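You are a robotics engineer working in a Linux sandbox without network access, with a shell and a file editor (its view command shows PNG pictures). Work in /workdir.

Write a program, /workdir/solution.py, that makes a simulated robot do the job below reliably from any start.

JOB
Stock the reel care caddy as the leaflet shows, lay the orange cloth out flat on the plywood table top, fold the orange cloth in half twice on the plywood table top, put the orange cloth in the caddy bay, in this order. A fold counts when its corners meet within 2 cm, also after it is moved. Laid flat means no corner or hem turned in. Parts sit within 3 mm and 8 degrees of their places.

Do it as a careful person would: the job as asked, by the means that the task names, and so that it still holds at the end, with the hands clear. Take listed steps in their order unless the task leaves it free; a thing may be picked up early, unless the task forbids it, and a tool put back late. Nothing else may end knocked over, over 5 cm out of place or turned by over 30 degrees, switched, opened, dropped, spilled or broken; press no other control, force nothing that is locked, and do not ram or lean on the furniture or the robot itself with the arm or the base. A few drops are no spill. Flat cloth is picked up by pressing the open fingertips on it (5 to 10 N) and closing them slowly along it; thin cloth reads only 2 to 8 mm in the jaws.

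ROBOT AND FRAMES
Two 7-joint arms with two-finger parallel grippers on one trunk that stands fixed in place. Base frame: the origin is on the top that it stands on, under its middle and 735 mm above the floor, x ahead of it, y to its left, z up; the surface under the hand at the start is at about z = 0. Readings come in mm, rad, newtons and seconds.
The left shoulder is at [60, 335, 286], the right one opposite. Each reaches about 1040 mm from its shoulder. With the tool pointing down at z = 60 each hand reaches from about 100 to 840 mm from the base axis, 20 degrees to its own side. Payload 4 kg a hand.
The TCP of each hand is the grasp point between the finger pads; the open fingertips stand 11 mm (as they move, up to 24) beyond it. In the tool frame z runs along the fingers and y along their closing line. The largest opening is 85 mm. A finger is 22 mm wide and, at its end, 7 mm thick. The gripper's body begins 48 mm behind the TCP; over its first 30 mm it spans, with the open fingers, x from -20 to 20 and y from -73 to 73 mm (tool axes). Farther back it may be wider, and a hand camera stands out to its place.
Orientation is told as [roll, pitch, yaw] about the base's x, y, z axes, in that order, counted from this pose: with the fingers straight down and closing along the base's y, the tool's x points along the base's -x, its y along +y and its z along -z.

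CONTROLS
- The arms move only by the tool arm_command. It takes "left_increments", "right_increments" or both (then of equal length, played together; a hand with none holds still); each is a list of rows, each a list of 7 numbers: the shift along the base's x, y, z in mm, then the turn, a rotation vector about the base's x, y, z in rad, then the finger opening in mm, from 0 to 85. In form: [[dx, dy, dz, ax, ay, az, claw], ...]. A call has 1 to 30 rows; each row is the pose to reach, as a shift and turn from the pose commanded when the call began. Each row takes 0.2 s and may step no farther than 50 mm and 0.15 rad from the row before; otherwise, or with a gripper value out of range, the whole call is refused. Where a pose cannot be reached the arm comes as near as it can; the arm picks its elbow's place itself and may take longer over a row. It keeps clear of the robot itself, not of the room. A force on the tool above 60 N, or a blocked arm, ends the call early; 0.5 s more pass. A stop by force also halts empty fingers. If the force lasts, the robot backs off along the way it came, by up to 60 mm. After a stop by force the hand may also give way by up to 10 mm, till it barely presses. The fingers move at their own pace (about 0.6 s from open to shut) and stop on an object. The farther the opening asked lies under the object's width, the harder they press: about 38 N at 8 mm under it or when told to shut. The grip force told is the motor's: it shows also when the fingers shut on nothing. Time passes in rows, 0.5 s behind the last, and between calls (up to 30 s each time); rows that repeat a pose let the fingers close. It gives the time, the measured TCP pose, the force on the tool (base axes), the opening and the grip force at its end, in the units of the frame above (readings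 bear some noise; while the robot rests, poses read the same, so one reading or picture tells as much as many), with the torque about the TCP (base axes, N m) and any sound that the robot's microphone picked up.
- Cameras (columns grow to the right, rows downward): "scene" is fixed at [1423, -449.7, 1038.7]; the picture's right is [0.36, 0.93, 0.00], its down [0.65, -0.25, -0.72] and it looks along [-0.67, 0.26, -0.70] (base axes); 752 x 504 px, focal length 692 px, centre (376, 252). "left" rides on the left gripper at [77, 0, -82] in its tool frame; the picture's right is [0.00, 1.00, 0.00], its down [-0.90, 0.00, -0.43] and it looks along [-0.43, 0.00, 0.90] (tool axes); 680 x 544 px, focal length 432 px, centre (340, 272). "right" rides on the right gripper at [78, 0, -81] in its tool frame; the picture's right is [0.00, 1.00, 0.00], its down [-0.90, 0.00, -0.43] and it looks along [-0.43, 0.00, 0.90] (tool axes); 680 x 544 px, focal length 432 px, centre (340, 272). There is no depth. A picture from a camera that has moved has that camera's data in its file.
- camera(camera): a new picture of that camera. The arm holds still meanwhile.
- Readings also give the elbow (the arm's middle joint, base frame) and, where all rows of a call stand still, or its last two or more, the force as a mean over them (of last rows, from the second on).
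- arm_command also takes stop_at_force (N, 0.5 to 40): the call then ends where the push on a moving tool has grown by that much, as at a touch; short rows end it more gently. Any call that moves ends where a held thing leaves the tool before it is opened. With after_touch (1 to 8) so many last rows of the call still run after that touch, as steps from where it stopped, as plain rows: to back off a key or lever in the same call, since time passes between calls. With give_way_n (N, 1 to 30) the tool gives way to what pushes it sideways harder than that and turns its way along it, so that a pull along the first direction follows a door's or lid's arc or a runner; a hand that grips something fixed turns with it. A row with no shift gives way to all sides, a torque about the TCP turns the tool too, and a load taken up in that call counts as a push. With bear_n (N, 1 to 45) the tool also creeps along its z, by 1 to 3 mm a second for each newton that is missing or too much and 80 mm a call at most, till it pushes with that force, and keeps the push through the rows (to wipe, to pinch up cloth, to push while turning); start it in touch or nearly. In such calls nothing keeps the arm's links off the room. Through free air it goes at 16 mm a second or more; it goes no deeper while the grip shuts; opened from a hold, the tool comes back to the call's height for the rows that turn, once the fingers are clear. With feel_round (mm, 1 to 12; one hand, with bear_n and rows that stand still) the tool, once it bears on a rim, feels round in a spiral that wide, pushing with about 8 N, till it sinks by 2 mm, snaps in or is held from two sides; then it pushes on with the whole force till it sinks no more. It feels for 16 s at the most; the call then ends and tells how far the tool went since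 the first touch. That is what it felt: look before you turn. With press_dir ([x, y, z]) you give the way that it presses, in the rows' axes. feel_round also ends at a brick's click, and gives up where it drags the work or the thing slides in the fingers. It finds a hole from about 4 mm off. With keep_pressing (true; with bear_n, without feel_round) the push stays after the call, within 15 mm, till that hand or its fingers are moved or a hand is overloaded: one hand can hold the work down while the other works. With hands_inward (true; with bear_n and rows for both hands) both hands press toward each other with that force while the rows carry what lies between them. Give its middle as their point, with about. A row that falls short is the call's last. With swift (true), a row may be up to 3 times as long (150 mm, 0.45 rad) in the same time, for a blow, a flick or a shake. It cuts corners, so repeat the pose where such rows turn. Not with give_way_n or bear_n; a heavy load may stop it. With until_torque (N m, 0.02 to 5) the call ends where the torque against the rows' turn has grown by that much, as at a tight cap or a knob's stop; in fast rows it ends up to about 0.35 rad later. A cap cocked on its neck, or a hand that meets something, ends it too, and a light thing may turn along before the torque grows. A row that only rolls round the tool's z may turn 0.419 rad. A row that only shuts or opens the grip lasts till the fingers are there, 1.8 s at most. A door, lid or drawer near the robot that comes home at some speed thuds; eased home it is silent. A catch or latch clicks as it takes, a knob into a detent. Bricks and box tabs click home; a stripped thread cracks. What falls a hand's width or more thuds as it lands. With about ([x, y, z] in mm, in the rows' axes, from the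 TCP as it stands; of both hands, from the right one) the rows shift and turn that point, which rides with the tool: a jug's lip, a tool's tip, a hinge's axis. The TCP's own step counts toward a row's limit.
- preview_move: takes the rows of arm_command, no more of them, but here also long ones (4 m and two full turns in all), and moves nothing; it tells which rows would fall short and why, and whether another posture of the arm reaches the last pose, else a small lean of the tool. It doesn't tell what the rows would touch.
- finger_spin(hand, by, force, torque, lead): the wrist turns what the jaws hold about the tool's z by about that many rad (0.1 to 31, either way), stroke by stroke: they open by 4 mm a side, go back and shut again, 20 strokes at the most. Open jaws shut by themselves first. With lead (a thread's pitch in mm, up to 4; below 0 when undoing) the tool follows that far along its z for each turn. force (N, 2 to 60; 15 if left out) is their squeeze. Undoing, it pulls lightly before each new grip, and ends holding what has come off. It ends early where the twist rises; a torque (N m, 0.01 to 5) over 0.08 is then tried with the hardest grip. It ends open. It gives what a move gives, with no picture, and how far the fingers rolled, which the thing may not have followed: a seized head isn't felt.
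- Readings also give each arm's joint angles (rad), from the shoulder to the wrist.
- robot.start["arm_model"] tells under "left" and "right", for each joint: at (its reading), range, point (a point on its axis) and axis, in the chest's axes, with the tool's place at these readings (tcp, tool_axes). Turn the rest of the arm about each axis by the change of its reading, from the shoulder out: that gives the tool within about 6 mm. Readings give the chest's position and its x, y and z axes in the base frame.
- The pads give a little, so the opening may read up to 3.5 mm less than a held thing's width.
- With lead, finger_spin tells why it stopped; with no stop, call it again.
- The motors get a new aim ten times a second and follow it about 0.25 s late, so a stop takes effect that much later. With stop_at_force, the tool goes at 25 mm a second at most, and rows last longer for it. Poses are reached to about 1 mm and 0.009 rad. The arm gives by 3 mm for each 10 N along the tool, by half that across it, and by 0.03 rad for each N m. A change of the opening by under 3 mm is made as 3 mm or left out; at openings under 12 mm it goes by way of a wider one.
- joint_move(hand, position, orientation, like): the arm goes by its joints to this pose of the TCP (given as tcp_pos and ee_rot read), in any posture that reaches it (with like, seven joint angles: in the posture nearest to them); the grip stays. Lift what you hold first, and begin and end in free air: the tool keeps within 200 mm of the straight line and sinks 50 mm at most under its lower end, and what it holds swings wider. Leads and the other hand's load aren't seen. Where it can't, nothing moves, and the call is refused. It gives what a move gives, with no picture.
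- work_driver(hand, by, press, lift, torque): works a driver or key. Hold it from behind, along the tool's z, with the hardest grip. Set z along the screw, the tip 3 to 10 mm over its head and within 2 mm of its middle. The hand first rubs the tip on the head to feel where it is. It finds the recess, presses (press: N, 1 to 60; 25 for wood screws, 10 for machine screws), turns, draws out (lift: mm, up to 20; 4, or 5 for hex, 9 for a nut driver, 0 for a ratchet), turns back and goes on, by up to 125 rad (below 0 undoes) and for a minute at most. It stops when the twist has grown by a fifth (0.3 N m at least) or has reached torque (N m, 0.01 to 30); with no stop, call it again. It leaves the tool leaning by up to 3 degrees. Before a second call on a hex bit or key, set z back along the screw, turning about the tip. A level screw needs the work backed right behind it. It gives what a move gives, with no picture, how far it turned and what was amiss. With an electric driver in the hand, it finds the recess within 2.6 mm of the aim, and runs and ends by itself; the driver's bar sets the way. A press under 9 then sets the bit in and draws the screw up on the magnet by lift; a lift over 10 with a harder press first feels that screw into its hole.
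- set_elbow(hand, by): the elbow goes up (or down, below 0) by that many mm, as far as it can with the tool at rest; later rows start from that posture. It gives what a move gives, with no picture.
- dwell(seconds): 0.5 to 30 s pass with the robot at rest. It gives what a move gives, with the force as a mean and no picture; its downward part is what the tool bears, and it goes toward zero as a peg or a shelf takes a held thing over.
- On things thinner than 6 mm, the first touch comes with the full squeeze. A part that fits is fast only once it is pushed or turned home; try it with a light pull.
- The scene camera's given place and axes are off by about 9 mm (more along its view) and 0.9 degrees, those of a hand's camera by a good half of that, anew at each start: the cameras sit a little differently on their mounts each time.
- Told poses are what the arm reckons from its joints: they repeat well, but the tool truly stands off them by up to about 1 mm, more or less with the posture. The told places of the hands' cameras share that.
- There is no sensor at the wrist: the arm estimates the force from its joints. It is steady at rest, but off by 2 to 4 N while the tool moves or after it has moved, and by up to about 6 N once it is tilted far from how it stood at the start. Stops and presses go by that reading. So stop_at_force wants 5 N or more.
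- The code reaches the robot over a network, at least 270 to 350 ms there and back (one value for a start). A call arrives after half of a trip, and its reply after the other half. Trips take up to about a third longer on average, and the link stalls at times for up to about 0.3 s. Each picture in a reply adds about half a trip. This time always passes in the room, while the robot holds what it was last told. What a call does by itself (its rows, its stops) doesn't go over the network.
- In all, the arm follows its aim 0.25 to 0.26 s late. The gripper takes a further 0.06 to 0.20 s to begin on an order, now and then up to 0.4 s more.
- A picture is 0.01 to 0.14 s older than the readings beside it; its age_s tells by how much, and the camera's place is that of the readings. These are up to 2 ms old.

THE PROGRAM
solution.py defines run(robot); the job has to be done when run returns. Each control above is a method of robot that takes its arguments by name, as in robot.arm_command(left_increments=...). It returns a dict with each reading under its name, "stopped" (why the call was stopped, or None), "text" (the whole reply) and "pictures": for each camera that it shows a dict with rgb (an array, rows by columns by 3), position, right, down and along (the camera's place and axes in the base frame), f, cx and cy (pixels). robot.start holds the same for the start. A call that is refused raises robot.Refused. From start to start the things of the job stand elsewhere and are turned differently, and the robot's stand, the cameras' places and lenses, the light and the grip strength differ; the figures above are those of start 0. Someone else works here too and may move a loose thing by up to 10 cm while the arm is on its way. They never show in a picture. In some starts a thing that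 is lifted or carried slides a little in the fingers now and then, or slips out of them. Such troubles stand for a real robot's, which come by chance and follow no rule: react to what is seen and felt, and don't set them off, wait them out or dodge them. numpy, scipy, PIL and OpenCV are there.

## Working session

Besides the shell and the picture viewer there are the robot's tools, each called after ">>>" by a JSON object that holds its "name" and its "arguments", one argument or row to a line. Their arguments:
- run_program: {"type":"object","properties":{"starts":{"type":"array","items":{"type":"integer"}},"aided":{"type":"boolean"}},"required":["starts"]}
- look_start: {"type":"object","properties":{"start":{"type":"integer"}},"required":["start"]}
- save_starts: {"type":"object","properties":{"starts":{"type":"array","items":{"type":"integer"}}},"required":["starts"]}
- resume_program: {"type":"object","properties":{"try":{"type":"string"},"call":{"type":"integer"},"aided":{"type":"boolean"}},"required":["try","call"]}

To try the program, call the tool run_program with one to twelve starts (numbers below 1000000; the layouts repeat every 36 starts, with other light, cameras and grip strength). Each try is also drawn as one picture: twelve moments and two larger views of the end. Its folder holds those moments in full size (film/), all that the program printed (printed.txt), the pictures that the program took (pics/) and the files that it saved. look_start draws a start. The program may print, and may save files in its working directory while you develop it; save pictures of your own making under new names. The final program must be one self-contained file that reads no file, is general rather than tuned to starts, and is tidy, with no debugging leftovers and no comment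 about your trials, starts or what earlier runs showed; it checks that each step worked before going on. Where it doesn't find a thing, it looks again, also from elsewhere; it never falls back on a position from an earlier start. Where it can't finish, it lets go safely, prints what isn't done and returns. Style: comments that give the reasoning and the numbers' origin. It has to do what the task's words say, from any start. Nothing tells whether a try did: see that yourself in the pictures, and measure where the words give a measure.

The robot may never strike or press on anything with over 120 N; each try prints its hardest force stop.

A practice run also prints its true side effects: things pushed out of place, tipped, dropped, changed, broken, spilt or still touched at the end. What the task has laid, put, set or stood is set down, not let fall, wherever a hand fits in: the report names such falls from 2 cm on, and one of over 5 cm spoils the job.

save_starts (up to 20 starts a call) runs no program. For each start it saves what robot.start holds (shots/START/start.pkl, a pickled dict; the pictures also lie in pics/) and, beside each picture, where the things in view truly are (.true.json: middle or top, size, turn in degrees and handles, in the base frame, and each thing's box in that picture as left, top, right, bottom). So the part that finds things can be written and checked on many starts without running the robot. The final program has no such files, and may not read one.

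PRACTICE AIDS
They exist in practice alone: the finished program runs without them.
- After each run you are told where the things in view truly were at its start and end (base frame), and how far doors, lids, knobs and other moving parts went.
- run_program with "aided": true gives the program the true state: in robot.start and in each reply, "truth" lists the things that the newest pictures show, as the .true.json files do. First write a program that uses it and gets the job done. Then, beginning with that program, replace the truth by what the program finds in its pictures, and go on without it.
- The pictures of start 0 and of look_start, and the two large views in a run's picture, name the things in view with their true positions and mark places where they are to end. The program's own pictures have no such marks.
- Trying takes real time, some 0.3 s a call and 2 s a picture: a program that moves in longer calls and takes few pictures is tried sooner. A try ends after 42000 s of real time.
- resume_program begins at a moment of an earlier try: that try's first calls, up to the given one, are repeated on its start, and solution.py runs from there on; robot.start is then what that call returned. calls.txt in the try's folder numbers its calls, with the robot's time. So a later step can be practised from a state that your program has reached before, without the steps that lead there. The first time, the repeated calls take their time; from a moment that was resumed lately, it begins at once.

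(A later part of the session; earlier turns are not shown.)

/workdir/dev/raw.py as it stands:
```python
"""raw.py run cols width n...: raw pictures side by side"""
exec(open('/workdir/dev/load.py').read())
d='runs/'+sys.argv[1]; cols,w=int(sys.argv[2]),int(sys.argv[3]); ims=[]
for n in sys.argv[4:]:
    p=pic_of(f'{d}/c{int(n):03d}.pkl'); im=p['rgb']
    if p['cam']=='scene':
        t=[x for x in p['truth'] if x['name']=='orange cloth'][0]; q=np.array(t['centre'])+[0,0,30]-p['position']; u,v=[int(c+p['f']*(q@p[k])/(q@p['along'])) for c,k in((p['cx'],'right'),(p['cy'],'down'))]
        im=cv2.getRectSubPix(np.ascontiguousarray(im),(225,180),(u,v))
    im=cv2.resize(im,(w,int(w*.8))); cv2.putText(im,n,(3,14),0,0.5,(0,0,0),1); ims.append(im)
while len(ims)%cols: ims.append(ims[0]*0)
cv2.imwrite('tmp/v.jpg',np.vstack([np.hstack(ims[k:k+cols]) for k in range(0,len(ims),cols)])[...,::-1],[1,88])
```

```bash
cd /workdir; python3 dev/raw.py 041_start6 3 480 4 12 14; cat src/10_head.py src/20_view.py src/25_arms.py
```

```text
"""Stock the reel care caddy, spread the orange cloth, fold it twice and lay it in the bay.

Lengths are in mm and angles in rad unless a name says degrees. Caddy coordinates are
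(u, v, z): from the caddy's middle, u along the rack toward its smallest hole, v toward
the rack and the leaflet behind it, z up from the table.
"""
import functools
import itertools
from collections import namedtuple

import cv2
import numpy as np
from scipy.ndimage import (binary_fill_holes, distance_transform_edt, gaussian_filter1d,
                           map_coordinates, maximum_filter1d)
from scipy.optimize import least_squares, minimize
from scipy.spatial.transform import Rotation as Rot

UP = np.array([0.0, 0.0, 1.0])
HANDS = ("left", "right")


class Trouble(Exception):
    """A step can't be finished; the text says what is missing."""


def unit(v):
    v = np.asarray(v, float)
    return v / np.maximum(np.linalg.norm(v, axis=-1, keepdims=True), 1e-9)


def dist(a, b):
    return float(np.linalg.norm(np.asarray(a, float) - np.asarray(b, float)))


def at(p, z):
    """The point over p at the height z."""
    return np.array([p[0], p[1], z], float)


def heading(v):
    return float(np.arctan2(v[1], v[0]))


def toward(angle):
    return np.array([np.cos(angle), np.sin(angle), 0.0])


def wrap(angle, period=2 * np.pi):
    return (angle + period / 2) % period - period / 2


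def turn(angle):
    c, s = np.cos(angle), np.sin(angle)
    return np.array([[c, -s, 0.0], [s, c, 0.0], [0.0, 0.0, 1.0]])


def to_base(pose, points):
    """Points of a frame that lies at pose (x, y, yaw) on the table, in the base frame."""
    return np.asarray(points, float) @ turn(pose[2]).T + at(pose, 0)


def from_base(pose, points):
    return (np.asarray(points, float) - at(pose, 0)) @ turn(pose[2])


def grid(centre, half, step, z):
    """Level grid of points: rows run along y, columns along x."""
    x, y = np.meshgrid(*(np.arange(-h, h + step / 2, step) for h in half))
    return np.stack([x + centre[0], y + centre[1], np.full(x.shape, float(z))], -1)


# ---------------------------------------------------------------------------- pictures

class View:
    """One picture of a hand camera. mount (shift, turn) corrects the camera's told place."""

    def __init__(self, picture, mount):
        self.rgb, self.f = picture["rgb"], picture["f"]
        self.middle = np.array([picture["cx"], picture["cy"]]) - 0.5
        axes = np.column_stack([picture[k] for k in ("right", "down", "along")])
        self.told = np.array(picture["position"], float), Rot.from_matrix(axes).as_matrix()
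        self.place(mount)
        # In logarithms, light and colour cast are offsets and drop out of differences.
        self.log = np.log(cv2.GaussianBlur(self.rgb.astype(np.float32), (0, 0), 0.8) + 6)
        self.grey = self.log.mean(2)
        self.slopes = [cv2.Sobel(self.log, cv2.CV_32F, *order) / 8 for order in ((1, 0), (0, 1))]

    def place(self, mount):
        p, R = self.told
        self.p, self.R = p + R @ mount[:3], R @ Rot.from_rotvec(mount[3:]).as_matrix()
        return self

    def project(self, points):
        q = (np.asarray(points, float) - self.p) @ self.R
        return self.middle + self.f * q[..., :2] / np.maximum(q[..., 2:], 1e-3)

    def on_level(self, pixels, z):
        """Where the rays through these pixels meet the level z."""
        flat = (np.asarray(pixels, float) - self.middle) / self.f
        ray = np.concatenate([flat, np.ones(flat.shape[:-1] + (1,))], -1) @ self.R.T
        return self.p + ray * (z - self.p[2]) / ray[..., 2:]

    def sees(self, pixels):
        """False outside the picture and behind the wide-open fingers and the palm."""
        u, v = pixels[..., 0], pixels[..., 1]
        height, width = self.grey.shape
        side, low = np.abs(u - self.middle[0]) / self.f, (v - self.middle[1]) / self.f
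        fingers = (low > 0.07) & (side > 0.24) & (side < 0.43 + low) | (low > 0.58)
        return (u > 3) & (u < width - 4) & (v > 3) & (v < height - 4) & ~fingers

    def sample(self, image, pixels):
        flat = pixels.reshape(-1, 2).astype(np.float32)
        rows = np.resize(flat, (len(flat) // 1000 + 1, 1000, 2))   # remap wants a table
        out = cv2.remap(image, rows, None, cv2.INTER_LINEAR, borderMode=cv2.BORDER_REPLICATE)
        out = out.reshape((-1,) + image.shape[2:])[:len(flat)]
        return out.reshape(pixels.shape[:-1] + image.shape[2:])

    def tones(self, reference):
        """Red over green, green over blue and brightness, each against a reference colour."""
        r, g, b = cv2.split(self.log - reference.astype(np.float32))
        return cv2.merge([r - g, g - b, (r + g + b) / 3])


# ---------------------------------------------------------------------------- the arms

# A pose is [x, y, z, facing, lean x, lean y, opening]: facing is the heading of the tool's
# x (the camera's side), lean the way and the angle that the fingers point off plumb.
SHOULDER = {"left": np.array([60.0, 335.0, 286.0]), "right": np.array([60.0, -335.0, 286.0])}
WRIST_BACK = 310.0      # from the TCP back to the wrist's centre, by the arm model
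LONGEST = 712.0         # shoulder to wrist; the straight arm has 735 and is singular there
SHORTEST = 270.0        # the elbow's limit allows 243
CAMERA, CAMERA_PITCH = np.array([77.5, 0.0, -81.5]), 0.445
WIDE = 85.0
DOWN_AXES = np.diag([-1.0, 1.0, -1.0])   # the tool's axes at roll = pitch = yaw = 0


def pose_at(p, facing, lean=(0, 0), opening=WIDE):
    return np.array([p[0], p[1], p[2], facing, lean[0], lean[1], opening], float)


def changed(pose, z=None, opening=None, by=(0, 0, 0)):
    pose = pose + [*by, 0, 0, 0, 0]
    pose[2] = pose[2] if z is None else z
    pose[6] = pose[6] if opening is None else opening
    return pose


def leaning(pose):
    return cv2.Rodrigues(np.array([pose[5], -pose[4], 0.0]))[0]


def axes_of(pose):
    c, s = np.cos(pose[3]), np.sin(pose[3])
    return leaning(pose) @ np.array([[c, s, 0.0], [s, -c, 0.0], [0.0, 0.0, -1.0]])


def tip_drop(pose):
    """How far the fingertips' lowest corner lies under the TCP; they advance as they close."""
    x, y, z = axes_of(pose)[2]
    return -z * (24 - 13 * (max(pose[6] - 10, 0) / 75) ** 2) + 11 * abs(x) + (pose[6] / 2 + 7) * abs(y)


def outward(hand, p):
    """Level direction from the hand's shoulder to the point."""
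    return unit(at(p[:3] - SHOULDER[hand], 0))


def least_lean(hand, p, way):
    """The least lean toward way that keeps the wrist in reach (cosine rule); inf if none does."""
    d = p[:3] - SHOULDER[hand]
    need = (d @ d + WRIST_BACK ** 2 - LONGEST ** 2) / (2 * WRIST_BACK)
    most = np.hypot(d @ way, d[2])
    if need > most:
        return np.inf
    return max(0.0, np.arcsin(max(need / most, -1.0)) - np.arctan2(-d[2], d @ way))


def reaching(hand, pose):
    """The pose, leaning away from the shoulder by as much more as the arm needs to get there."""
    way = outward(hand, pose)
    for extra in np.arange(0, 1.3, 0.02):
        tried = pose + [0, 0, 0, 0, *(extra * way[:2]), 0]
        if dist(pose[:3] - WRIST_BACK * axes_of(tried)[:, 2], SHOULDER[hand]) <= LONGEST + 0.5:
            break
    return tried


def unwound(hand, poses):
    """The poses with their facings counted from the far side: the last joint has its stop where
    the camera faces the shoulder, so the hand must never turn past there."""
    poses = np.array(poses)
    out = np.array([heading(outward(hand, pose)) for pose in poses])
    poses[:, 3] = out + wrap(poses[:, 3] - out)
    return poses


def overlook(hand, spot, height):
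    """A pose whose camera sees the spot from that height, as nearly from above as it can."""
    way = outward(hand, at(spot, 0))
    for back in sorted(range(-200, 600, 20), key=lambda b: abs(b - height / 10)):
        # Aiming 0.13 rad short puts the spot in the half of the picture free of fingers.
        pose = pose_at((0, 0, 0), heading(way),
                       way * (CAMERA_PITCH + np.arctan2(back, height) - 0.13))
        pose[:3] = at(spot, height) - back * way - axes_of(pose) @ CAMERA
        arm = pose[:3] - WRIST_BACK * axes_of(pose)[:, 2] - SHOULDER[hand]
        if np.linalg.norm(arm) <= LONGEST and arm @ way > 160:   # not over the first joint
            return pose
    return None


def parking(hand):
    return pose_at((380, np.sign(SHOULDER[hand][1]) * 400, 450), 0)


class Rig:
    """Both arms and their cameras, moved by absolute poses."""

    def __init__(self, robot):
        self.robot, self.read = robot, robot.start
        self.opening = dict.fromkeys(HANDS, WIDE)
        self.mount = {hand: np.zeros(6) for hand in HANDS}

    def width(self, hand):
        return self.read[hand + "_gripper_width"]

    def force(self, hand):
        return np.array(self.read[hand + "_force"], float)

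    def pose(self, hand):
        R = Rot.from_euler("xyz", self.read[hand + "_ee_rot"]).as_matrix() @ DOWN_AXES
        lean = unit(R[:2, 2]) * np.arccos(np.clip(-R[2, 2], -1, 1))
        pose = pose_at(self.read[hand + "_tcp_pos"], 0, lean, self.opening[hand])
        pose[3] = heading(leaning(pose).T @ R[:, 0])
        return pose

    def note(self, reply):
        self.read = {**self.read, **reply}
        return reply["stopped"]

    def move(self, ways, step=45.0, **options):
        """Pass through each hand's poses, in step with the other; gives why it stopped."""
        # One more row at the end lets the arm come to rest before it is read.
        knots = {hand: unwound(hand, [self.pose(hand), *way, way[-1]]) for hand, way in ways.items()}
        counts = 1
        for knot in knots.values():
            change = np.diff(knot, axis=0)
            angle = np.abs(change[:, 3]) + np.linalg.norm(change[:, 4:6], axis=1)
            shift = np.linalg.norm(change[:, :3], axis=1)
            counts = np.maximum(counts, np.ceil(np.maximum(shift / step, angle / 0.13)))
        rows = {hand: [changed(a + (b - a) * (k + 1) / n, opening=b[6])
                       for a, b, n in zip(knot, knot[1:], counts) for k in range(int(n))]
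                for hand, knot in knots.items()}
        for first in range(0, int(counts.sum()), 30):
            call, openings = {}, dict(self.opening)
            for hand, poses in rows.items():
                now, poses = self.pose(hand), poses[first:first + 30]
                call[hand + "_increments"] = [
                    [*(pose[:3] - now[:3]).tolist(),
                     *Rot.from_matrix(axes_of(pose) @ axes_of(now).T).as_rotvec().tolist(),
                     float(pose[6])] for pose in poses]
                self.opening[hand] = poses[-1][6]
            try:
                stopped = self.note(self.robot.arm_command(**call, **options))
            except self.robot.Refused as refusal:   # the call before has fallen short
                self.opening = openings
                return str(refusal)
            if stopped:
                return stopped
        return None

    def go(self, hand, *poses, **options):
        return self.move({hand: poses}, **options)

    def feel_down(self, hand, pose, force):
        """Go to the pose till something is touched; True if it was reached."""
        # The force is reckoned from the joints and jumps at times: a real touch stops it twice.
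        return not (self.go(hand, pose, stop_at_force=force)
                    and (self.force(hand)[2] > 5 or self.go(hand, pose, stop_at_force=force)))

    def unwind(self, hand):
        """Park by the joints, with the elbow up and the wrist in the middle of its range."""
        pose = parking(hand)
        angles = Rot.from_matrix(axes_of(pose) @ DOWN_AXES).as_euler("xyz")
        self.note(self.robot.joint_move(hand=hand, position=pose[:3].tolist(),
                                        orientation=angles.tolist(),
                                        like=[0, 0.3, 0, 1.3, 0, 1.4, 0]))

    def wait(self, seconds):
        self.note(self.robot.dwell(seconds=seconds))

    def look(self, hand):
        reply = self.robot.camera(camera=hand)
        self.note(reply)
        return View(reply["pictures"][hand], self.mount[hand])
```

View /workdir/tmp/v.jpg

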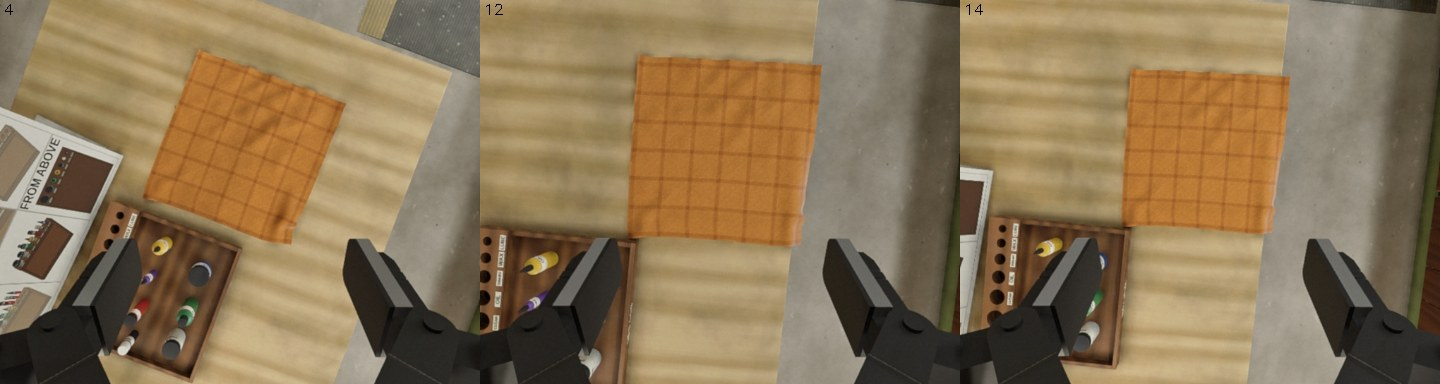

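```bash
cd /workdir; cat src/50_bench.py; cat src/75_plan.py
```

```text
# --------------------------------------------------------------------------- the bench

# The hand as balls in the tool frame (x, y, z, radius): knuckles, body, camera, wrist.
HAND_BALLS = np.array([[0, 0, -8, 16], [0, 38, -50, 28], [0, -38, -50, 28], [-12, 0, -100, 45],
                       [75, 0, -97, 32], [55, 22, -152, 35], [55, -22, -152, 35],
                       [0, 0, -160, 48], [0, 0, -230, 52], [0, 0, -310, 66]], float)
UPPER_ARM, FOREARM = 421.0, 314.0
LEAFLET_HEIGHT, LEAFLET_SLOPE = 265.0, np.radians(60)
TALLEST = 95.0          # top of the tallest container in the caddy
WALLS = np.array([at(-CADDY_HALF, 0), at(CADDY_HALF, RACK_Z)])
RACK = np.array([[HOLE_U[0] - 20, HOLE_V - 20, 0], [HOLE_U[-1] + 8, HOLE_V + 20, TALLEST]])
CELL = 5.0
TWIST = 2.65            # of the camera from the far side; the last joint allows 3.05


def forearm_of(hand, wrist):
    """From the wrist to the elbow, with the elbow up."""
    span, along = min(dist(wrist, SHOULDER[hand]), LONGEST), unit(wrist - SHOULDER[hand])
    back = (span ** 2 + FOREARM ** 2 - UPPER_ARM ** 2) / (2 * span)
    return unit(UP - along * along[2]) * np.sqrt(max(FOREARM ** 2 - back ** 2, 0)) - along * back


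def can_take(hand, pose):
    """Whether the pose is in reach, with the last two joints well off their stops."""
    fingers = axes_of(pose)[:, 2]
    wrist = pose[:3] - WRIST_BACK * fingers
    return bool(SHORTEST <= dist(wrist, SHOULDER[hand]) <= LONGEST + 1
                and np.hypot(*(wrist - SHOULDER[hand])[:2]) > 160
                and np.hypot(*wrist[:2]) > 150                         # off the trunk
                and unit(forearm_of(hand, wrist)) @ fingers < 0.25     # a bend under 105 degrees
                and abs(wrap(pose[3] - heading(outward(hand, pose)))) < TWIST)


def arm_balls(hand, pose):
    """Centres and radii of balls that enclose the hand and the forearm, out to the elbow."""
    centres = pose[:3] + HAND_BALLS[:, :3] @ axes_of(pose).T
    forearm = centres[-1] + np.outer([0.25, 0.5, 0.75, 1], forearm_of(hand, centres[-1]))
    return np.vstack([centres, forearm]), np.append(HAND_BALLS[:, 3], [55.0] * 4)


def gap_between(poses):
    """The least distance between the two arms at these poses."""
    def whole_arm(hand):
        centres, radii = arm_balls(hand, poses[hand])
        upper = centres[-1] + np.outer([0.2, 0.4, 0.6, 0.8, 1], SHOULDER[hand] - centres[-1])
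        return np.vstack([centres, upper]), np.append(radii, [65.0] * 5)

    (a, ra), (b, rb) = map(whole_arm, HANDS)
    return (np.linalg.norm(a[:, None] - b, axis=2) - ra[:, None] - rb).min()


def outside_box(points, low, high):
    return np.linalg.norm(np.maximum(np.maximum(low - points, points - high), 0), axis=-1)


class Bench:
    """What the pictures have shown of the table: caddy, leaflet and the free top."""

    def __init__(self):
        self.caddy = {}       # by hand: each arm's reckoning is about 1 mm off the other's
        self.white = {}       # by hand: the labels' colour in that camera
        self.cells = grid((500, -100), (750, 850), CELL, 0)
        self.top = np.zeros(self.cells.shape[:2], bool)
        self.room = None      # distance of each cell from the border of the free top
        self.leaflet = None   # its two ends in u and its foot in v

    def frame(self):
        return np.mean(list(self.caddy.values()), 0)

    def add_view(self, hand, view):
        """Plywood and cloth are warmer than the labels; the floor and the leaflet are not."""
        pixels = view.project(self.cells)
        tones = cv2.GaussianBlur(view.sample(view.tones(self.white[hand]), pixels), (0, 0), 1)
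        warm = (tones[..., 0] + tones[..., 1] > 0.13) & (tones[..., 2] > -1.3) & view.sees(pixels)
        warm = cv2.morphologyEx(warm.astype(np.uint8), cv2.MORPH_OPEN, np.ones((5, 5), np.uint8))
        labels = cv2.connectedComponents(warm, connectivity=4)[1]
        self.top |= (labels == np.bincount(labels[warm > 0], minlength=1).argmax()) & (warm > 0)
        local = from_base(self.frame(), self.cells)[..., :2]
        caddy = (np.abs(local) < CADDY_HALF).all(-1)
        free = binary_fill_holes(self.top | caddy) & ~caddy
        self.room = CELL * (distance_transform_edt(free) - distance_transform_edt(~free))
        # The leaflet is what covers the top behind the rack; its ends are sought from outside.
        def first_covered(u, v):
            line = np.column_stack(np.broadcast_arrays(u, v, 0))
            return line[(self.room_at(to_base(self.frame(), line)) < 0).argmax()]

        foot = min(first_covered(u, np.arange(150, 400, CELL))[1] for u in (-80, -40, 0, 40))
        ends = [first_covered(side * np.arange(400, 0, -CELL), foot + 60)[0] for side in (-1, 1)]
        self.leaflet = (*ends, foot - 15)   # it may stand a little askew

    def shift_caddy(self, hand, pose):
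        change = pose - self.caddy[hand]
        self.caddy = {hand: old + change for hand, old in self.caddy.items()}

    def check_caddy(self, hand, view):
        """Correct the caddy's pose by a few mm from a close view; False if it isn't there."""
        share, pose, _ = fit_rack(view, self.caddy[hand])
        if share > 0.1:
            self.shift_caddy(hand, pose)
        return share > 0.1

    def follow_caddy(self, hand, view):
        """Find the caddy anew in a view from above: it stands loose, and someone may move it."""
        for half, spread in ((180, 0.05), (300, 0.6)):
            share, pose, _ = refind_rack(view, self.caddy[hand], half, spread)
            if share > 0.4:
                self.shift_caddy(hand, pose)
                return True
        return False

    def room_at(self, points):
        """How far these points lie inside the free top; below zero outside it."""
        index = (np.asarray(points)[..., 1::-1] - self.cells[0, 0, 1::-1]) / CELL
        room = map_coordinates(self.room, index.reshape(-1, 2).T, order=1, mode="nearest")
        return room.reshape(index.shape[:-1])

    def cloth_room(self, points):
        """The same for the cloth, which also keeps off the robot's feet."""
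        feet = [np.linalg.norm((points - foot)[..., :2], axis=-1) for foot in SHOULDER.values()]
        return np.minimum.reduce([self.room_at(points), points[..., 0] - 120, *np.subtract(feet, 130)])

    def off_caddy(self, points):
        return outside_box(from_base(self.frame(), points) * [1, 1, 0], *WALLS)

    def over_tall_things(self, points):
        """Whether cloth that hangs at these points would brush the rack or the leaflet."""
        local = from_base(self.frame(), points) * [1, 1, 0]
        first, last, foot = self.leaflet
        return min(outside_box(local, *box).min()
                   for box in (RACK, ([first, foot, 0], [last, foot + 250, 0]))) < 10

    def clearance(self, hand, pose, tallest_in_bay=0.0):
        """How far the arm keeps off the caddy, what stands in it and the leaflet."""
        centres, radii = arm_balls(hand, pose)
        local = from_base(self.frame(), centres)
        u, v, z = local.T
        first, last, foot = self.leaflet or (-400, 400, CADDY_HALF[1])
        face = (foot - v) * np.sin(LEAFLET_SLOPE) + z * np.cos(LEAFLET_SLOPE)
        aside = np.maximum(first - u, u - last)
        front = np.maximum(face, z - LEAFLET_HEIGHT)
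        leaflet = np.where((aside > 0) & (front > 0), np.hypot(aside, front),
                           np.maximum(aside, front))
        walls = outside_box(local, WALLS[0], at(WALLS[1], max(RACK_Z, tallest_in_bay)))
        return (np.minimum.reduce([leaflet, walls, outside_box(local, *RACK)]) - radii).min()


def route(bench, hand, start, goal, lowest):
    """Up, across and down to the goal, crossing no lower than lowest and clear of the bench."""
    for z in np.arange(lowest, 451, 30):
        ends = [reaching(hand, changed(pose, z=max(pose[2], z))) for pose in (start, goal)]
        ends[0][3] = ends[1][3] + wrap(ends[0][3] - ends[1][3])
        if all(bench.clearance(hand, pose, TALLEST) > 15 for pose in np.linspace(*ends, 12)[1:-1]):
            break
    return [changed(ends[0], opening=start[6]), ends[1], goal]


def travel(rig, bench, hand, goal, lowest=130.0):
    return rig.go(hand, *route(bench, hand, rig.pose(hand), goal, lowest))


def travel_both(rig, bench, goals):
    """Bring both hands to their goals: at once, in turn, or with one parked meanwhile."""
    def ways(plan):
        now = {hand: rig.pose(hand) for hand in HANDS}
        for stage in plan:
            yield {hand: unwound(hand, [now[hand], *(route(bench, hand, now[hand], stage[hand], 130)
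                                                     if hand in stage else [now[hand]] * 3)])
                   for hand in HANDS}
            now.update(stage)

    def gap(plan):
        return min(gap_between({hand: way[k] + t * (way[k + 1] - way[k]) for hand, way in stage.items()})
                   for stage in ways(plan) for k in range(3) for t in (0.2, 0.4, 0.6, 0.8))

    in_turn = [[{hand: goals[hand]} for hand in order] for order in (HANDS, HANDS[::-1])]
    plans = [[goals], *in_turn, *([{hand: parking(hand) for hand in plan[1]}, *plan] for plan in in_turn)]
    for stage in list(ways(next((plan for plan in plans if gap(plan) > 5), max(plans[1:], key=gap)))):
        moving = {hand: way[1:] for hand, way in stage.items() if np.ptp(way, axis=0).max() > 0.01}
        if moving:
            rig.move(moving)
    return all(dist(rig.pose(hand)[:3], goals[hand][:3]) < 10 for hand in HANDS)


def park(rig, bench, hand):
    if dist(rig.pose(hand)[:3], parking(hand)[:3]) > 20:
        travel(rig, bench, hand, parking(hand))


def above(hand, p, turned=0.0):
    """Fingers down over the point, the camera turned by so much from the far side."""
    return reaching(hand, pose_at(p, heading(outward(hand, p)) + turned))


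def find_caddy(rig, bench, hand):
    """Look over the table, spot by spot, till the rack shows; gives the caddy's rough pose."""
    for spot in ((400, -80), (400, 200), (400, -380), (700, 150), (700, -300)):
        pose = overlook(hand, spot, 560)
        if pose is None:
            continue
        travel(rig, bench, hand, pose) if bench.caddy else rig.go(hand, pose)
        view = rig.look(hand)
        share, caddy, edges = fit_rack(
            view, find_rack(view, spot, 450, np.radians(np.arange(0, 360, 3)))[1], True)
        if share > 0.45:
            return caddy, (view, edges)
    raise Trouble("the caddy wasn't found")


def calibrate(rig, bench, hand):
    """Find the caddy, and from views of its rack the camera's true mount.

    Turning the hand tells the mount's shift from the caddy's, moving it tells their turns apart.
    """
    caddy, overview = find_caddy(rig, bench, hand)
    sightings = [overview]
    for u, z, turned in ((70, 260, -1.2), (0, 320, 0), (-70, 240, 1.2), (-60, 300, 0.6),
                         (60, 260, -0.6), (0, 250, 0)):
        rig.go(hand, above(hand, to_base(caddy, (u, 60, z)), turned))
        rig.wait(0.5)
        view = rig.look(hand)
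        share, _, edges = refind_rack(view, caddy, 180, 0.05, True)
        if share > 0.45:
            sightings.append((view, edges))
        if len(sightings) >= 4:
            pose, mount, misfits = fit_mount(sightings, caddy)
            if max(misfits) < 0.5:   # pixels
                rig.mount[hand], bench.caddy[hand] = mount, pose
                bench.white[hand] = label_white(overview[0].place(mount), pose)
                bench.add_view(hand, overview[0])
                return
            del sightings[int(np.argmax(misfits))]
    raise Trouble(f"the {hand} camera couldn't be calibrated on the caddy")


def nearer_hand(p):
    return min(HANDS, key=lambda hand: dist(p[:2], SHOULDER[hand][:2]))


def other(hand):
    return HANDS[hand == "left"]


def survey(rig):
    """Calibrate both cameras and map the table round the caddy."""
    bench = Bench()
    rig.move({hand: [changed(rig.pose(hand), z=450)] for hand in HANDS})
    for hand in HANDS:
        rig.unwind(hand)
    for hand in HANDS:
        calibrate(rig, bench, hand)
        for u, v in itertools.product((-400, 400), (-170, 170)):
            spot = to_base(bench.caddy[hand], (u, v, 0))
            pose = overlook(hand, spot, 600)
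            if spot[0] > 250 and nearer_hand(spot) == hand and pose is not None:
                travel(rig, bench, hand, pose)
                bench.add_view(hand, rig.look(hand))
        park(rig, bench, hand)
    return bench


# ------------------------------------------------------------- planning with the cloth

# One way to hang the cloth and lay it down: the opening of the pinches and the span between
# them, what hangs under the fingertips, the size in which it comes to lie, and how far it is
# dragged to pull it straight. A pinch takes half its opening up into the jaws. Two layers only
# buckle together over the widest opening; with less, the lower one slips.
Drape = namedtuple("Drape", "opening span hang length width drag")
SPREAD = Drape(40.0, 200.0, 295.0, SIDE, SIDE, 60.0)
FIRST_FOLD = Drape(40.0, 266.0, 138.0, SIDE / 2, SIDE, 80.0)
SECOND_FOLD = Drape(WIDE, 108.0, 120.0, SIDE / 2, SIDE / 2, 80.0)
CARRY = Drape(WIDE, 0.0, 100.0, SIDE / 2, SIDE / 2, 40.0)

# Where the held line comes to rest: its middle, its heading, and the way the cloth trails.
Lane = namedtuple("Lane", "middle heading trail")
Spot = namedtuple("Spot", "cost point closing")


def fingertip(pose):
    """The spot that the shut fingers pinch: of leaning ones it is toward their lower edge."""
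    x, _, z = axes_of(pose).T
    return pose[:3] + 24 * z - 8 * np.clip(x[2] / 0.15, -1, 1) * x


def tips_at(point, facing, lean, opening=0.0):
    pose = pose_at(point, facing, lean, opening)
    return changed(pose, by=point - fingertip(pose))


def touching(point, facing, lean, opening):
    """The pose whose fingertips just touch one layer of cloth there."""
    pose = tips_at(point, facing, lean, opening)
    return changed(pose, z=point[2] + 1 + tip_drop(pose))


def workable(bench, poses, margin=8):
    return (all(can_take(hand, pose) and bench.clearance(hand, pose) > margin
                for hand, pose in poses.items()) and (len(poses) < 2 or gap_between(poses) > 6))


def cheapest(options, count=None):
    return sorted(options, key=lambda option: option[0])[:count]


def pinch_poses(bench, hand, spots, opening):
    """(cost, pose) of pinches there. Both fingertips must touch, so they lean only sideways."""
    options = []
    for (cost, point, closing), side in itertools.product(spots, (-1, 1)):
        facing = closing + side * np.pi / 2
        twist = abs(wrap(facing - heading(outward(hand, point))))
        floors = floor_under(bench.frame(), point + np.outer([-1, 0, 1], toward(closing)) * (opening / 2 + 14))
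        if twist < TWIST and dist(point[:2], SHOULDER[hand][:2]) < 940 and floors.max() == floors.min() < RACK_Z:
            for lean in np.radians(np.arange(-42, 43, 7)):
                pose = touching(at(point, floors[0]), facing, toward(facing) * lean, opening)
                # Bench.clearance takes the bay as filled to the brim.
                if workable(bench, {hand: changed(pose, by=UP * RACK_Z * (floors[0] > 0))}, 4):
                    options.append((cost + 3 * lean ** 2 + 0.03 * twist ** 2, pose))
    return cheapest(options)


def pinch_pairs(bench, ends, opening):
    """(cost, poses by hand), cheapest first, for a hand at one of the spots of each end."""
    pairs = []
    for order in (ends, ends[::-1]):
        left, right = (pinch_poses(bench, *job, opening)[:16] for job in zip(HANDS, order))
        pairs += [(a[0] + b[0], dict(zip(HANDS, (a[1], b[1])))) for a in left for b in right]
    return (pair for pair in cheapest(pairs) if gap_between(pair[1]) > 12)


def corner_spots(outline, corner, partner, offset):
    """Pinches that far from the tip along its hem, with both fingertips on the cloth."""
    hem = max((turn(side * np.pi / 4) @ corner.inward for side in (-1, 1)),
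              key=lambda hem: hem @ (partner - corner.point))
    wanted = corner.point + hem * offset
    points, spots = grid(wanted, (45, 45), 3, 0).reshape(-1, 3), []
    for turned in np.radians(np.arange(-90, 90, 22.5)):
        closing = heading(hem) + turned
        pads = np.array([toward(closing) * s * (SPREAD.opening / 2 + 5)
                         + toward(closing + np.pi / 2) * t for s in (-1, 0, 1) for t in (-10, 10)])
        good = points[(outline.inside(points[:, None] + pads) > 2).all(1)]
        if len(good):
            away = np.linalg.norm(good - wanted, axis=1)
            # A ridge along the hem would leave the hem creased under; one across it doesn't.
            spots.append(Spot(away.min() / 30 + 2 * abs(turned), good[away.argmin()], closing))
    return spots


def fold_pinches(bench, quad, drape, count=1):
    """Pinch pairs at both ends of a line that halves the longer sides, closing across it."""
    pairs = []
    for k in (0, 1):
        a, b, c, d = np.roll(quad, k, 0)
        if dist(a, b) > 0.75 * dist(b, c):
            ends = (a + b) / 2, (c + d) / 2
            inset = unit(ends[1] - ends[0]) * (drape.width - drape.span) / 2
            spots = [[Spot(0, point, heading(inset) + np.pi / 2)]
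                     for point in (ends[0] + inset, ends[1] - inset)]
            pairs += itertools.islice((pair for pair in itertools.islice(pinch_pairs(
                bench, spots, drape.opening), 6) if Hold(pair[1]).lifts(bench, drape)), count)
    return cheapest(pairs)


def laid_quad(lane, drape):
    return np.array([lane.middle + toward(lane.heading) * a * drape.width / 2
                     + lane.trail * (drape.hang - b * drape.length)
                     for a, b in ((-1, 1), (1, 1), (1, 0), (-1, 0))])


def laying(lane, drape):
    """Where the pinches' middle passes: down a slope, so the hem trails from its first touch."""
    hang, drag = drape.hang, drape.drag
    return [lane.middle + lane.trail * back + UP * up for back, up in
            ((hang + drag + 20, hang + 28), (hang + drag / 2 - 10, hang - 22), (drag / 2 + 25, 40),
             (15, 18), (0, 14))]


class Hold:
    """The hands on the cloth as one frame. A rigid hold keeps the leans of its pinches and only
    nods about their line; otherwise the hands lean as little as they can."""

    def __init__(self, poses, rigid=True):
        self.hands, self.rigid = list(poses), rigid
        tips = np.array([fingertip(pose) for pose in poses.values()])
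        self.middle, self.span = at(tips.mean(0), 0), dist(tips[0, :2], tips[-1, :2])
        self.heading = heading(tips[-1] - tips[0]) if self.span else poses[self.hands[0]][3]
        self.facings = [pose[3] - self.heading for pose in poses.values()]
        self.leans = [turn(-self.heading) @ at(pose[4:6], 0) * rigid for pose in poses.values()]

    def poses(self, middle, angle):
        """The hands' poses with the pinches' middle there and their line at that heading."""
        along, across = toward(angle), toward(angle + np.pi / 2)
        for apart in [0] if self.rigid else np.arange(0, 0.9, 0.08):
            poses = {}
            for hand, side, facing, lean in zip(self.hands, (-1, 1), self.facings, self.leans):
                point = middle + along * side * self.span / 2
                way = outward(hand, point)
                way = across * np.sign(across @ way) if self.rigid else way
                for extra in np.arange(0, 1.3, 0.05):
                    pose = tips_at(point, angle + facing, turn(angle) @ lean + way * extra - along * side * apart)
                    if dist(pose[:3] - WRIST_BACK * axes_of(pose)[:, 2], SHOULDER[hand]) <= LONGEST:
                        break
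                poses[hand] = pose
            if len(poses) < 2 or gap_between(poses) > 12:
                break
        return poses

    def lifts(self, bench, drape):
        return workable(bench, self.poses(at(self.middle, drape.hang + 43), self.heading), 4)

    def way_to(self, bench, lane, drape):
        """The (middle, heading) places from the pinches up, over and down the lane; or None."""
        down = laying(lane, drape)
        # With one hand it may turn either way round; two hands never change sides.
        last = self.heading + wrap(lane.heading - self.heading)
        over = [(self.middle + at(down[0] - self.middle, 0) * t, self.heading + (last - self.heading) * t)
                for t in np.linspace(0, 1, 7)]

        def brushes(places):
            return bench.over_tall_things(np.array([p + toward(angle) * drape.width * t for p, angle in places
                                                    for t in np.linspace(-0.5, 0.5, 7)]))

        z = down[0][2] + 15 + TALLEST * brushes(over[1:])
        way = ([(at(self.middle, up), self.heading) for up in (40, z / 2)]
               + [(at(p, z), angle) for p, angle in over] + [(p, last) for p in down])
        checks = [way[k] for k in (-1, -5, -4, 5, 2)] + [(at(down[-1], 150), last)]   # and to leave
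        if brushes(way[-5:-3]) or not all(workable(bench, self.poses(*place), 4) for place in checks):
            return None
        return way


def bay_lanes(bench):
    """Along the rack, so that the hem comes down 20 mm inside one end wall and is dragged off it."""
    caddy = bench.frame()
    for side, turned in itertools.product((-1, 1), (-np.pi / 2, np.pi / 2)):
        u = side * (BAY_HALF[0] - 20 - (CARRY.hang + CARRY.drag + 20))
        yield Lane(to_base(caddy, (u, BAY_MIDDLE[1] - 3, BAY_Z)), caddy[2] + turned, side * toward(caddy[2]))


def carry_plans(bench, quad, trail, lanes):
    """(cost, poses, lane, way) to take the folded cloth by its last fold, with one finger behind
    it on the table, and lay it in one of the lanes."""
    a, b = sorted(quad, key=lambda corner: corner @ trail)[:2]
    across = np.cross(unit(at(b - a, 0)), UP)
    across *= np.sign(across @ trail)
    spot, plans = Spot(0, (a + b) / 2 + across * (CARRY.opening / 2 - 8), heading(across)), []
    for hand in HANDS:
        for (cost, pose), lane in itertools.product(pinch_poses(bench, hand, [spot], CARRY.opening)[:2], lanes):
            hold = Hold({hand: pose})
            way = hold.way_to(bench, lane, CARRY)
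            turns_over = (across @ toward(hold.heading + np.pi / 2)) * (lane.trail @ toward(lane.heading + np.pi / 2)) < 0
            if way:
                plans.append((cost + 0.1 * abs(wrap(lane.heading - hold.heading)) + V["carry_flip"] * turns_over, {hand: pose}, lane, way))
    return cheapest(plans)


class Lanes:
    """The places where cloth can be laid in one way, best first. then(lane) is the cost of
    taking it up from there for the next step."""

    def __init__(self, bench, drape, then):
        self.bench, self.drape, self.then = bench, drape, functools.cache(lambda k: then(self.all[k][1]))
        middles = bench.cells[::4, ::4].reshape(-1, 3)
        middles, self.all = middles[bench.cloth_room(middles) > 25], []
        # From the left hand's pinch to the right hand's is the base's -y, give or take 105 degrees.
        for angle, side in itertools.product(np.radians(np.arange(-195, 16, 15)), (-1, 1)):
            trail = np.cross(UP, toward(angle)) * side
            quad = laid_quad(Lane(0, angle, trail), drape)
            # The hem comes down farther back and is dragged to its place.
            room, landing = (bench.cloth_room(middles[:, None] + border_of(quad, 5) + trail * back).min(1)
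                             for back in (0, drape.drag - 20))
            cost = np.maximum(60 - np.minimum(room, landing + 15), 0) / 20 + 100 * (room < 28) + 100 * (landing < 15)
            for hand, end in zip(HANDS, (-0.5, 0.5)):
                # With the fingers plumb an arm reaches 720 mm; in the air it may lean for more.
                for back, easy in ((0, 700), (drape.hang + drape.drag, 820)):
                    point = middles + toward(angle) * end * drape.span + trail * back
                    reach = np.linalg.norm((point - SHOULDER[hand])[:, :2], axis=1)
                    cost += (np.maximum(np.maximum(reach - easy, 430 - reach), 0) / 130) ** 2
                cost += (np.linalg.norm((middles + quad.mean(0) - SHOULDER[hand])[:, :2], axis=1) / 800) ** 4
            self.all += [(cost[k], Lane(middles[k], angle, trail)) for k in np.argsort(cost)[:8] if cost[k] < 15]
        self.all = cheapest(self.all)

    def best(self, hold, extra=lambda lane: 0):
        """(cost, lane, way) of the best one that these hands can follow; extra is a further cost."""
        best = np.inf, None, None
        for cost, k in cheapest((cost + 0.25 * abs(wrap(lane.heading - hold.heading)) + extra(lane), k)
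                                for k, (cost, lane) in enumerate(self.all)):
            if cost > best[0] - 0.3:
                break
            way = hold.way_to(self.bench, self.all[k][1], self.drape)
            if way and cost + self.then(k) < best[0]:
                best = cost + self.then(k), self.all[k][1], way
        return best


def least_cost(options):
    return options[0][0] if options else 6.0
```

```bash
cd /workdir; cat dev/load.py; cat dev/hook.py; cat dev/seq.py; cat dev/dry.py; cat dev/mock.py
```

```text
import glob,pickle,time,os,sys
for f in sorted(glob.glob('/workdir/src/[1-8]*.py')): exec(compile(open(f).read(),f,'exec'))
np.set_printoptions(precision=2,suppress=True,linewidth=190)
def pic_of(path):
    p=pickle.load(open(path,'rb'))
    if p['rgb'].ndim<3: p['rgb']=cv2.imdecode(p['rgb'],1)
    return p
def state_of(d):
    s=pickle.load(open(d+'/state.pkl','rb')); b=Bench(); vars(b).update(s['bench']); return s['mount'],b
def view_of(d,n):
    m,b=state_of(d); p=pic_of(f'{d}/c{n:03d}.pkl'); return View(p,m.get(p['cam'],np.zeros(6))),p,b
sys.path.insert(0,'/workdir/dev')
from mont import mont


# ======================= dev harness
import sys, os, time, pickle, traceback
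np.set_printoptions(precision=2, suppress=True, linewidth=200)
class _Proxy:
    def __init__(s, robot):
        s.r, s.start, s.Refused, s.n, s.np, s.t0 = robot, robot.start, robot.Refused, 0, 0, time.time(); s.truth = {}
        s.keep(robot.start)
    def keep(s, rep):
        for t in rep.get('truth') or []: s.truth[t['name']] = t
    def __getattr__(s, name):
        f = getattr(s.r, name)
        def call(**kw):
            s.n += 1
            try: rep = f(**kw)
            except s.Refused as e:
                print('  #REFUSED', name, e); s.n -= 1; raise
            s.keep(rep)
            if name == 'camera':
                cam = kw['camera']; s.last = rep['pictures'][cam]; pic = dict(s.last); s.np += 1
                pic['truth'] = rep.get('truth'); pic['cam'] = cam; pic['read'] = {k: v for k, v in rep.items() if k not in ('pictures', 'truth')}
                pic['rgb'] = cv2.imencode('.jpg', np.ascontiguousarray(pic['rgb']), [1, 97, cv2.IMWRITE_JPEG_SAMPLING_FACTOR, 0x111111])[1]
                pickle.dump(pic, open('c%03d.pkl' % s.n, 'wb')); print('  #%d picture %s' % (s.n, cam))
            elif name != 'preview_move':
                hands = [h for h in HANDS if h + '_increments' in kw or kw.get('hand') == h] or []
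                opts = {k: v for k, v in kw.items() if 'increments' not in k and k not in ('hand', 'position', 'orientation', 'like')}
                o = '  #%d %.0fs/%.0fr %s %s' % (s.n, rep.get('clock', 0), time.time() - s.t0, name if name != 'arm_command' else '', opts or '')
                for h in hands:
                    o += ' | %s %s F%s w%.1f g%.0f q3,5,6,7 %s ez%d' % (h[0], np.round(rep[h + '_tcp_pos'], 1), np.round(rep[h + '_force']).astype(int), rep[h + '_gripper_width'], rep[h + '_grip_force'], np.round(np.array(rep[h + '_joint angles'])[[2, 4, 5, 6]], 1), rep[h + '_elbow'][2])
                if rep.get('stopped'): o += ' STOP: ' + rep['stopped'][:110]
                for l in rep.get('text', '').split('\n'):
                    if any(w in l.lower() for w in ('sound', 'heard', 'thud', 'short', 'felt', 'note')): o += ' TXT: ' + l[:160]
                print(o)
            return rep
        return call
_run = run
def run(robot):
    global PROXY
    out = sys.stdout; sys.stdout = open('log.txt', 'w', buffering=1); PROXY = _Proxy(robot)
    try: (dev_run if 'dev_run' in globals() else _run)(PROXY)
    except Exception:
        traceback.print_exc(file=sys.stdout); print(traceback.format_exc()[-300:], file=out)
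    sys.stdout = out
def save_state(rig, bench, name='state.pkl'):
    pickle.dump(dict(mount=rig.mount, bench=vars(bench)), open(name, 'wb'))
def load_state(rig, path):
    d = pickle.load(open(path, 'rb')); rig.mount = d['mount']; bench = Bench(); vars(bench).update(d['bench']); return bench
_survey = survey
def survey(rig):
    bench = _survey(rig); save_state(rig, bench)
    print('survey', bench.caddy, bench.leaflet, rig.mount)
    return bench
def _show(x):
    if isinstance(x, Sighting): return 'S(%s %s %.2f)' % (np.round(x.foot, 1), np.round(x.axis, 2), x.score)
    if isinstance(x, Part): return x.name
    if isinstance(x, (float, np.floating)): return '%.2f' % x
    if isinstance(x, (tuple, list)): return '(' + ', '.join(map(_show, x[:6])) + ')'
    if isinstance(x, np.ndarray): return str(np.round(x, 2)) if x.size < 13 else 'arr'
    if isinstance(x, (str, int, bool, np.bool_, type(None))): return str(x)
    return '.'
def trace(owner, name, args=True):
    f = owner[name] if isinstance(owner, dict) else getattr(owner, name)
    def g(*a, **k):
        t = time.process_time(); r = f(*a, **k)
        print('%s(%s) -> %s [%.1fs]' % (name, ', '.join(x for x in map(_show, a) if x not in ('.', 'arr')) if args else '', _show(r), time.process_time() - t)); return r
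    owner.__setitem__(name, g) if isinstance(owner, dict) else setattr(owner, name, g)
for _n in ('find_in_grip', 'fit_freely', 'find_standing', 'find_lying', 'in_its_hole'): trace(globals(), _n)
for _n in ('take', 'insert', 'stand_at'): trace(Stocking, _n)
_fr = fit_rack
def fit_rack(view, pose, free_height=False):
    r = _fr(view, pose, free_height); print('fit_rack %.2f' % r[0], np.round((r[1] - pose) * [1, 1, 100], 2)); return r
"""seq.py cols size runs...: rectified views at each look, with true corners and the pinches that followed"""
exec(open('/workdir/dev/load.py').read())
import json,re
cols,size=int(sys.argv[1]),int(sys.argv[2]); ims=[]
for r in sys.argv[3:]:
    r,_,rng=r.partition(':'); d='runs/'+r; items=[]
    for l in open(d+'/log.txt'):
        if l.startswith('EV '):
            e=json.loads(l[3:])
            if e['kind']=='look': items.append([e,[],''])
        elif l.startswith('NOTE spread'):
            pts=[(float(a),float(b),float(c)) for a,b,c in re.findall(r'\(array\(\[ *(-?[\d.]+), *(-?[\d.]+)\]\), (-?\d+)\)',l)]
            items[-1][1]=pts; items[-1][2]=l.split('over')[-1].strip()
        elif l.startswith('NOTE sweep'):
            a=[float(x) for x in re.findall(r'-?[\d.]+',l)]; items[-1][1].append((a[0],a[1],None))
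    if rng: a,b=map(int,rng.split('-')); items=items[a:b]
    for e,pts,txt in items:
        v,p,b=view_of(d,e['n']); o=np.array(e['own']); c=np.mean(e['quad'],0); H=230
        cells=grid(c,(H,H),2*H/size,2)[:size,:size]; im=np.ascontiguousarray(v.sample(v.rgb,v.project(cells)))
        px=lambda q:tuple(((np.array(q[:2])-cells[0,0,:2])*size/(2*H)).astype(int).tolist())
        for k,q in enumerate(o): cv2.circle(im,px(q),4,(0,0,255),-1)
        if len(pts)==2 and pts[0][2] is not None:
            hd=heading(np.subtract(pts[1][:2],pts[0][:2]))
            for q in pts:
                w=toward(hd+np.radians(q[2]))[:2]*20; cv2.line(im,px(q[:2]-w),px(q[:2]+w),(0,255,0),2)
        else:
            for q in pts: cv2.circle(im,px(q),7,(255,0,255),1)
        im=np.ascontiguousarray(im[::-1])
        for k,q in enumerate(o): x,y=px(q); cv2.putText(im,str(k),(x+5,size-y),0,0.45,(0,0,255),1)
        cv2.putText(im,'%s #%d %.2f %s'%(r[9:],e['n'],e['open'],txt),(3,14),0,0.45,(0,0,0),1); ims.append(im)
while len(ims)%cols: ims.append(ims[0]*0)
cv2.imwrite('tmp/v.jpg',np.vstack([np.hstack(ims[k:k+cols]) for k in range(0,len(ims),cols)])[...,::-1],[1,88])
"""dry.py: the lab in solution.py against the mock; args: quads as python list of (x0,x1,y0,y1)"""
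exec(open('/workdir/dev/mock.py').read())
exec(open('/workdir/solution.py').read()); os.chdir('/workdir/tmp')
quads=[[(a,c),(b,c),(b,d),(a,d)] for a,b,c,d in eval(sys.argv[1])]
def _l(self,*a,**k): return polygon(np.array([at(p,2) for p in (quads.pop(0) if len(quads)>1 else quads[0])]))
Folding.look=_l
class P: n=0; truth={'orange cloth':dict(own_corners=[[790,-195,1],[790,115,1],[650,60,130],[650,-150,130]],top_z=1,lies_open=1)}
PROXY=P(); Mock.camera=lambda s,camera:s.rep(); m=Mock()
_mv=Rig.move
def mv(self,ways,*a,**k):
    for h,w in ways.items():
        for q in w:
            if not can_take(h,q): print('!! cannot take',h,q)
    return _mv(self,ways,*a,**k)
Rig.move=mv
dev_run(m); print('clock',m.clock,'calls',m.n)
exec(open('/workdir/dev/load.py').read())
class Mock:
    class Refused(Exception): pass
    def __init__(s):
        s.st = {}; s.clock = 0; s.n = 0; s.p = {h: parking(h)[:3].copy() for h in HANDS}; s.R = {h: axes_of(parking(h)) for h in HANDS}; s.w = dict.fromkeys(HANDS, 85.0); s.start = s.rep(); s.worst = []
    def rep(s):
        r = dict(stopped=None, clock=s.clock)
        for h in HANDS:
            r[h + '_tcp_pos'] = s.p[h].copy(); r[h + '_ee_rot'] = Rot.from_matrix(s.R[h] @ DOWN_AXES).as_euler('xyz'); r[h + '_gripper_width'] = max(s.w[h], 3); r[h + '_force'] = np.array([0, -3 * (1 if h == 'left' else -1), 0.]); r[h + '_grip_force'] = 30
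        return r
    def arm_command(s, **k):
        s.n += 1; n = 0
        for h in HANDS:
            rows = k.get(h + '_increments')
            if rows:
                rows = np.array(rows); n = len(rows); assert n <= 30
                prev = np.zeros(7)
                for r in rows:
                    assert dist(r[:3], prev[:3]) <= 50, (r, prev); assert (Rot.from_rotvec(r[3:6]) * Rot.from_rotvec(prev[3:6]).inv()).magnitude() <= 0.15, (r, prev); assert 0 <= r[6] <= 85; prev = r
                if 'stop_at_force' in k and len(k) > 2: rows = rows[:max(1, n // 3)]
                s.p[h] = s.p[h] + rows[-1][:3]; s.R[h] = Rot.from_rotvec(rows[-1][3:6]).as_matrix() @ s.R[h]; s.w[h] = rows[-1][6]
        s.clock += 0.2 * n + 0.9; return s.rep()
    def dwell(s, seconds): s.clock += seconds + 0.4; return s.rep()
def polygon(q):
    cells = grid(np.mean(q, 0), (400, 400), 1.0, 2.0); m = np.zeros(cells.shape[:2], np.uint8); cv2.fillPoly(m, [np.round(np.array(q)[:, :2] - cells[0, 0, :2]).astype(np.int32)], 1); return Outline(cells, m > 0, True)
```

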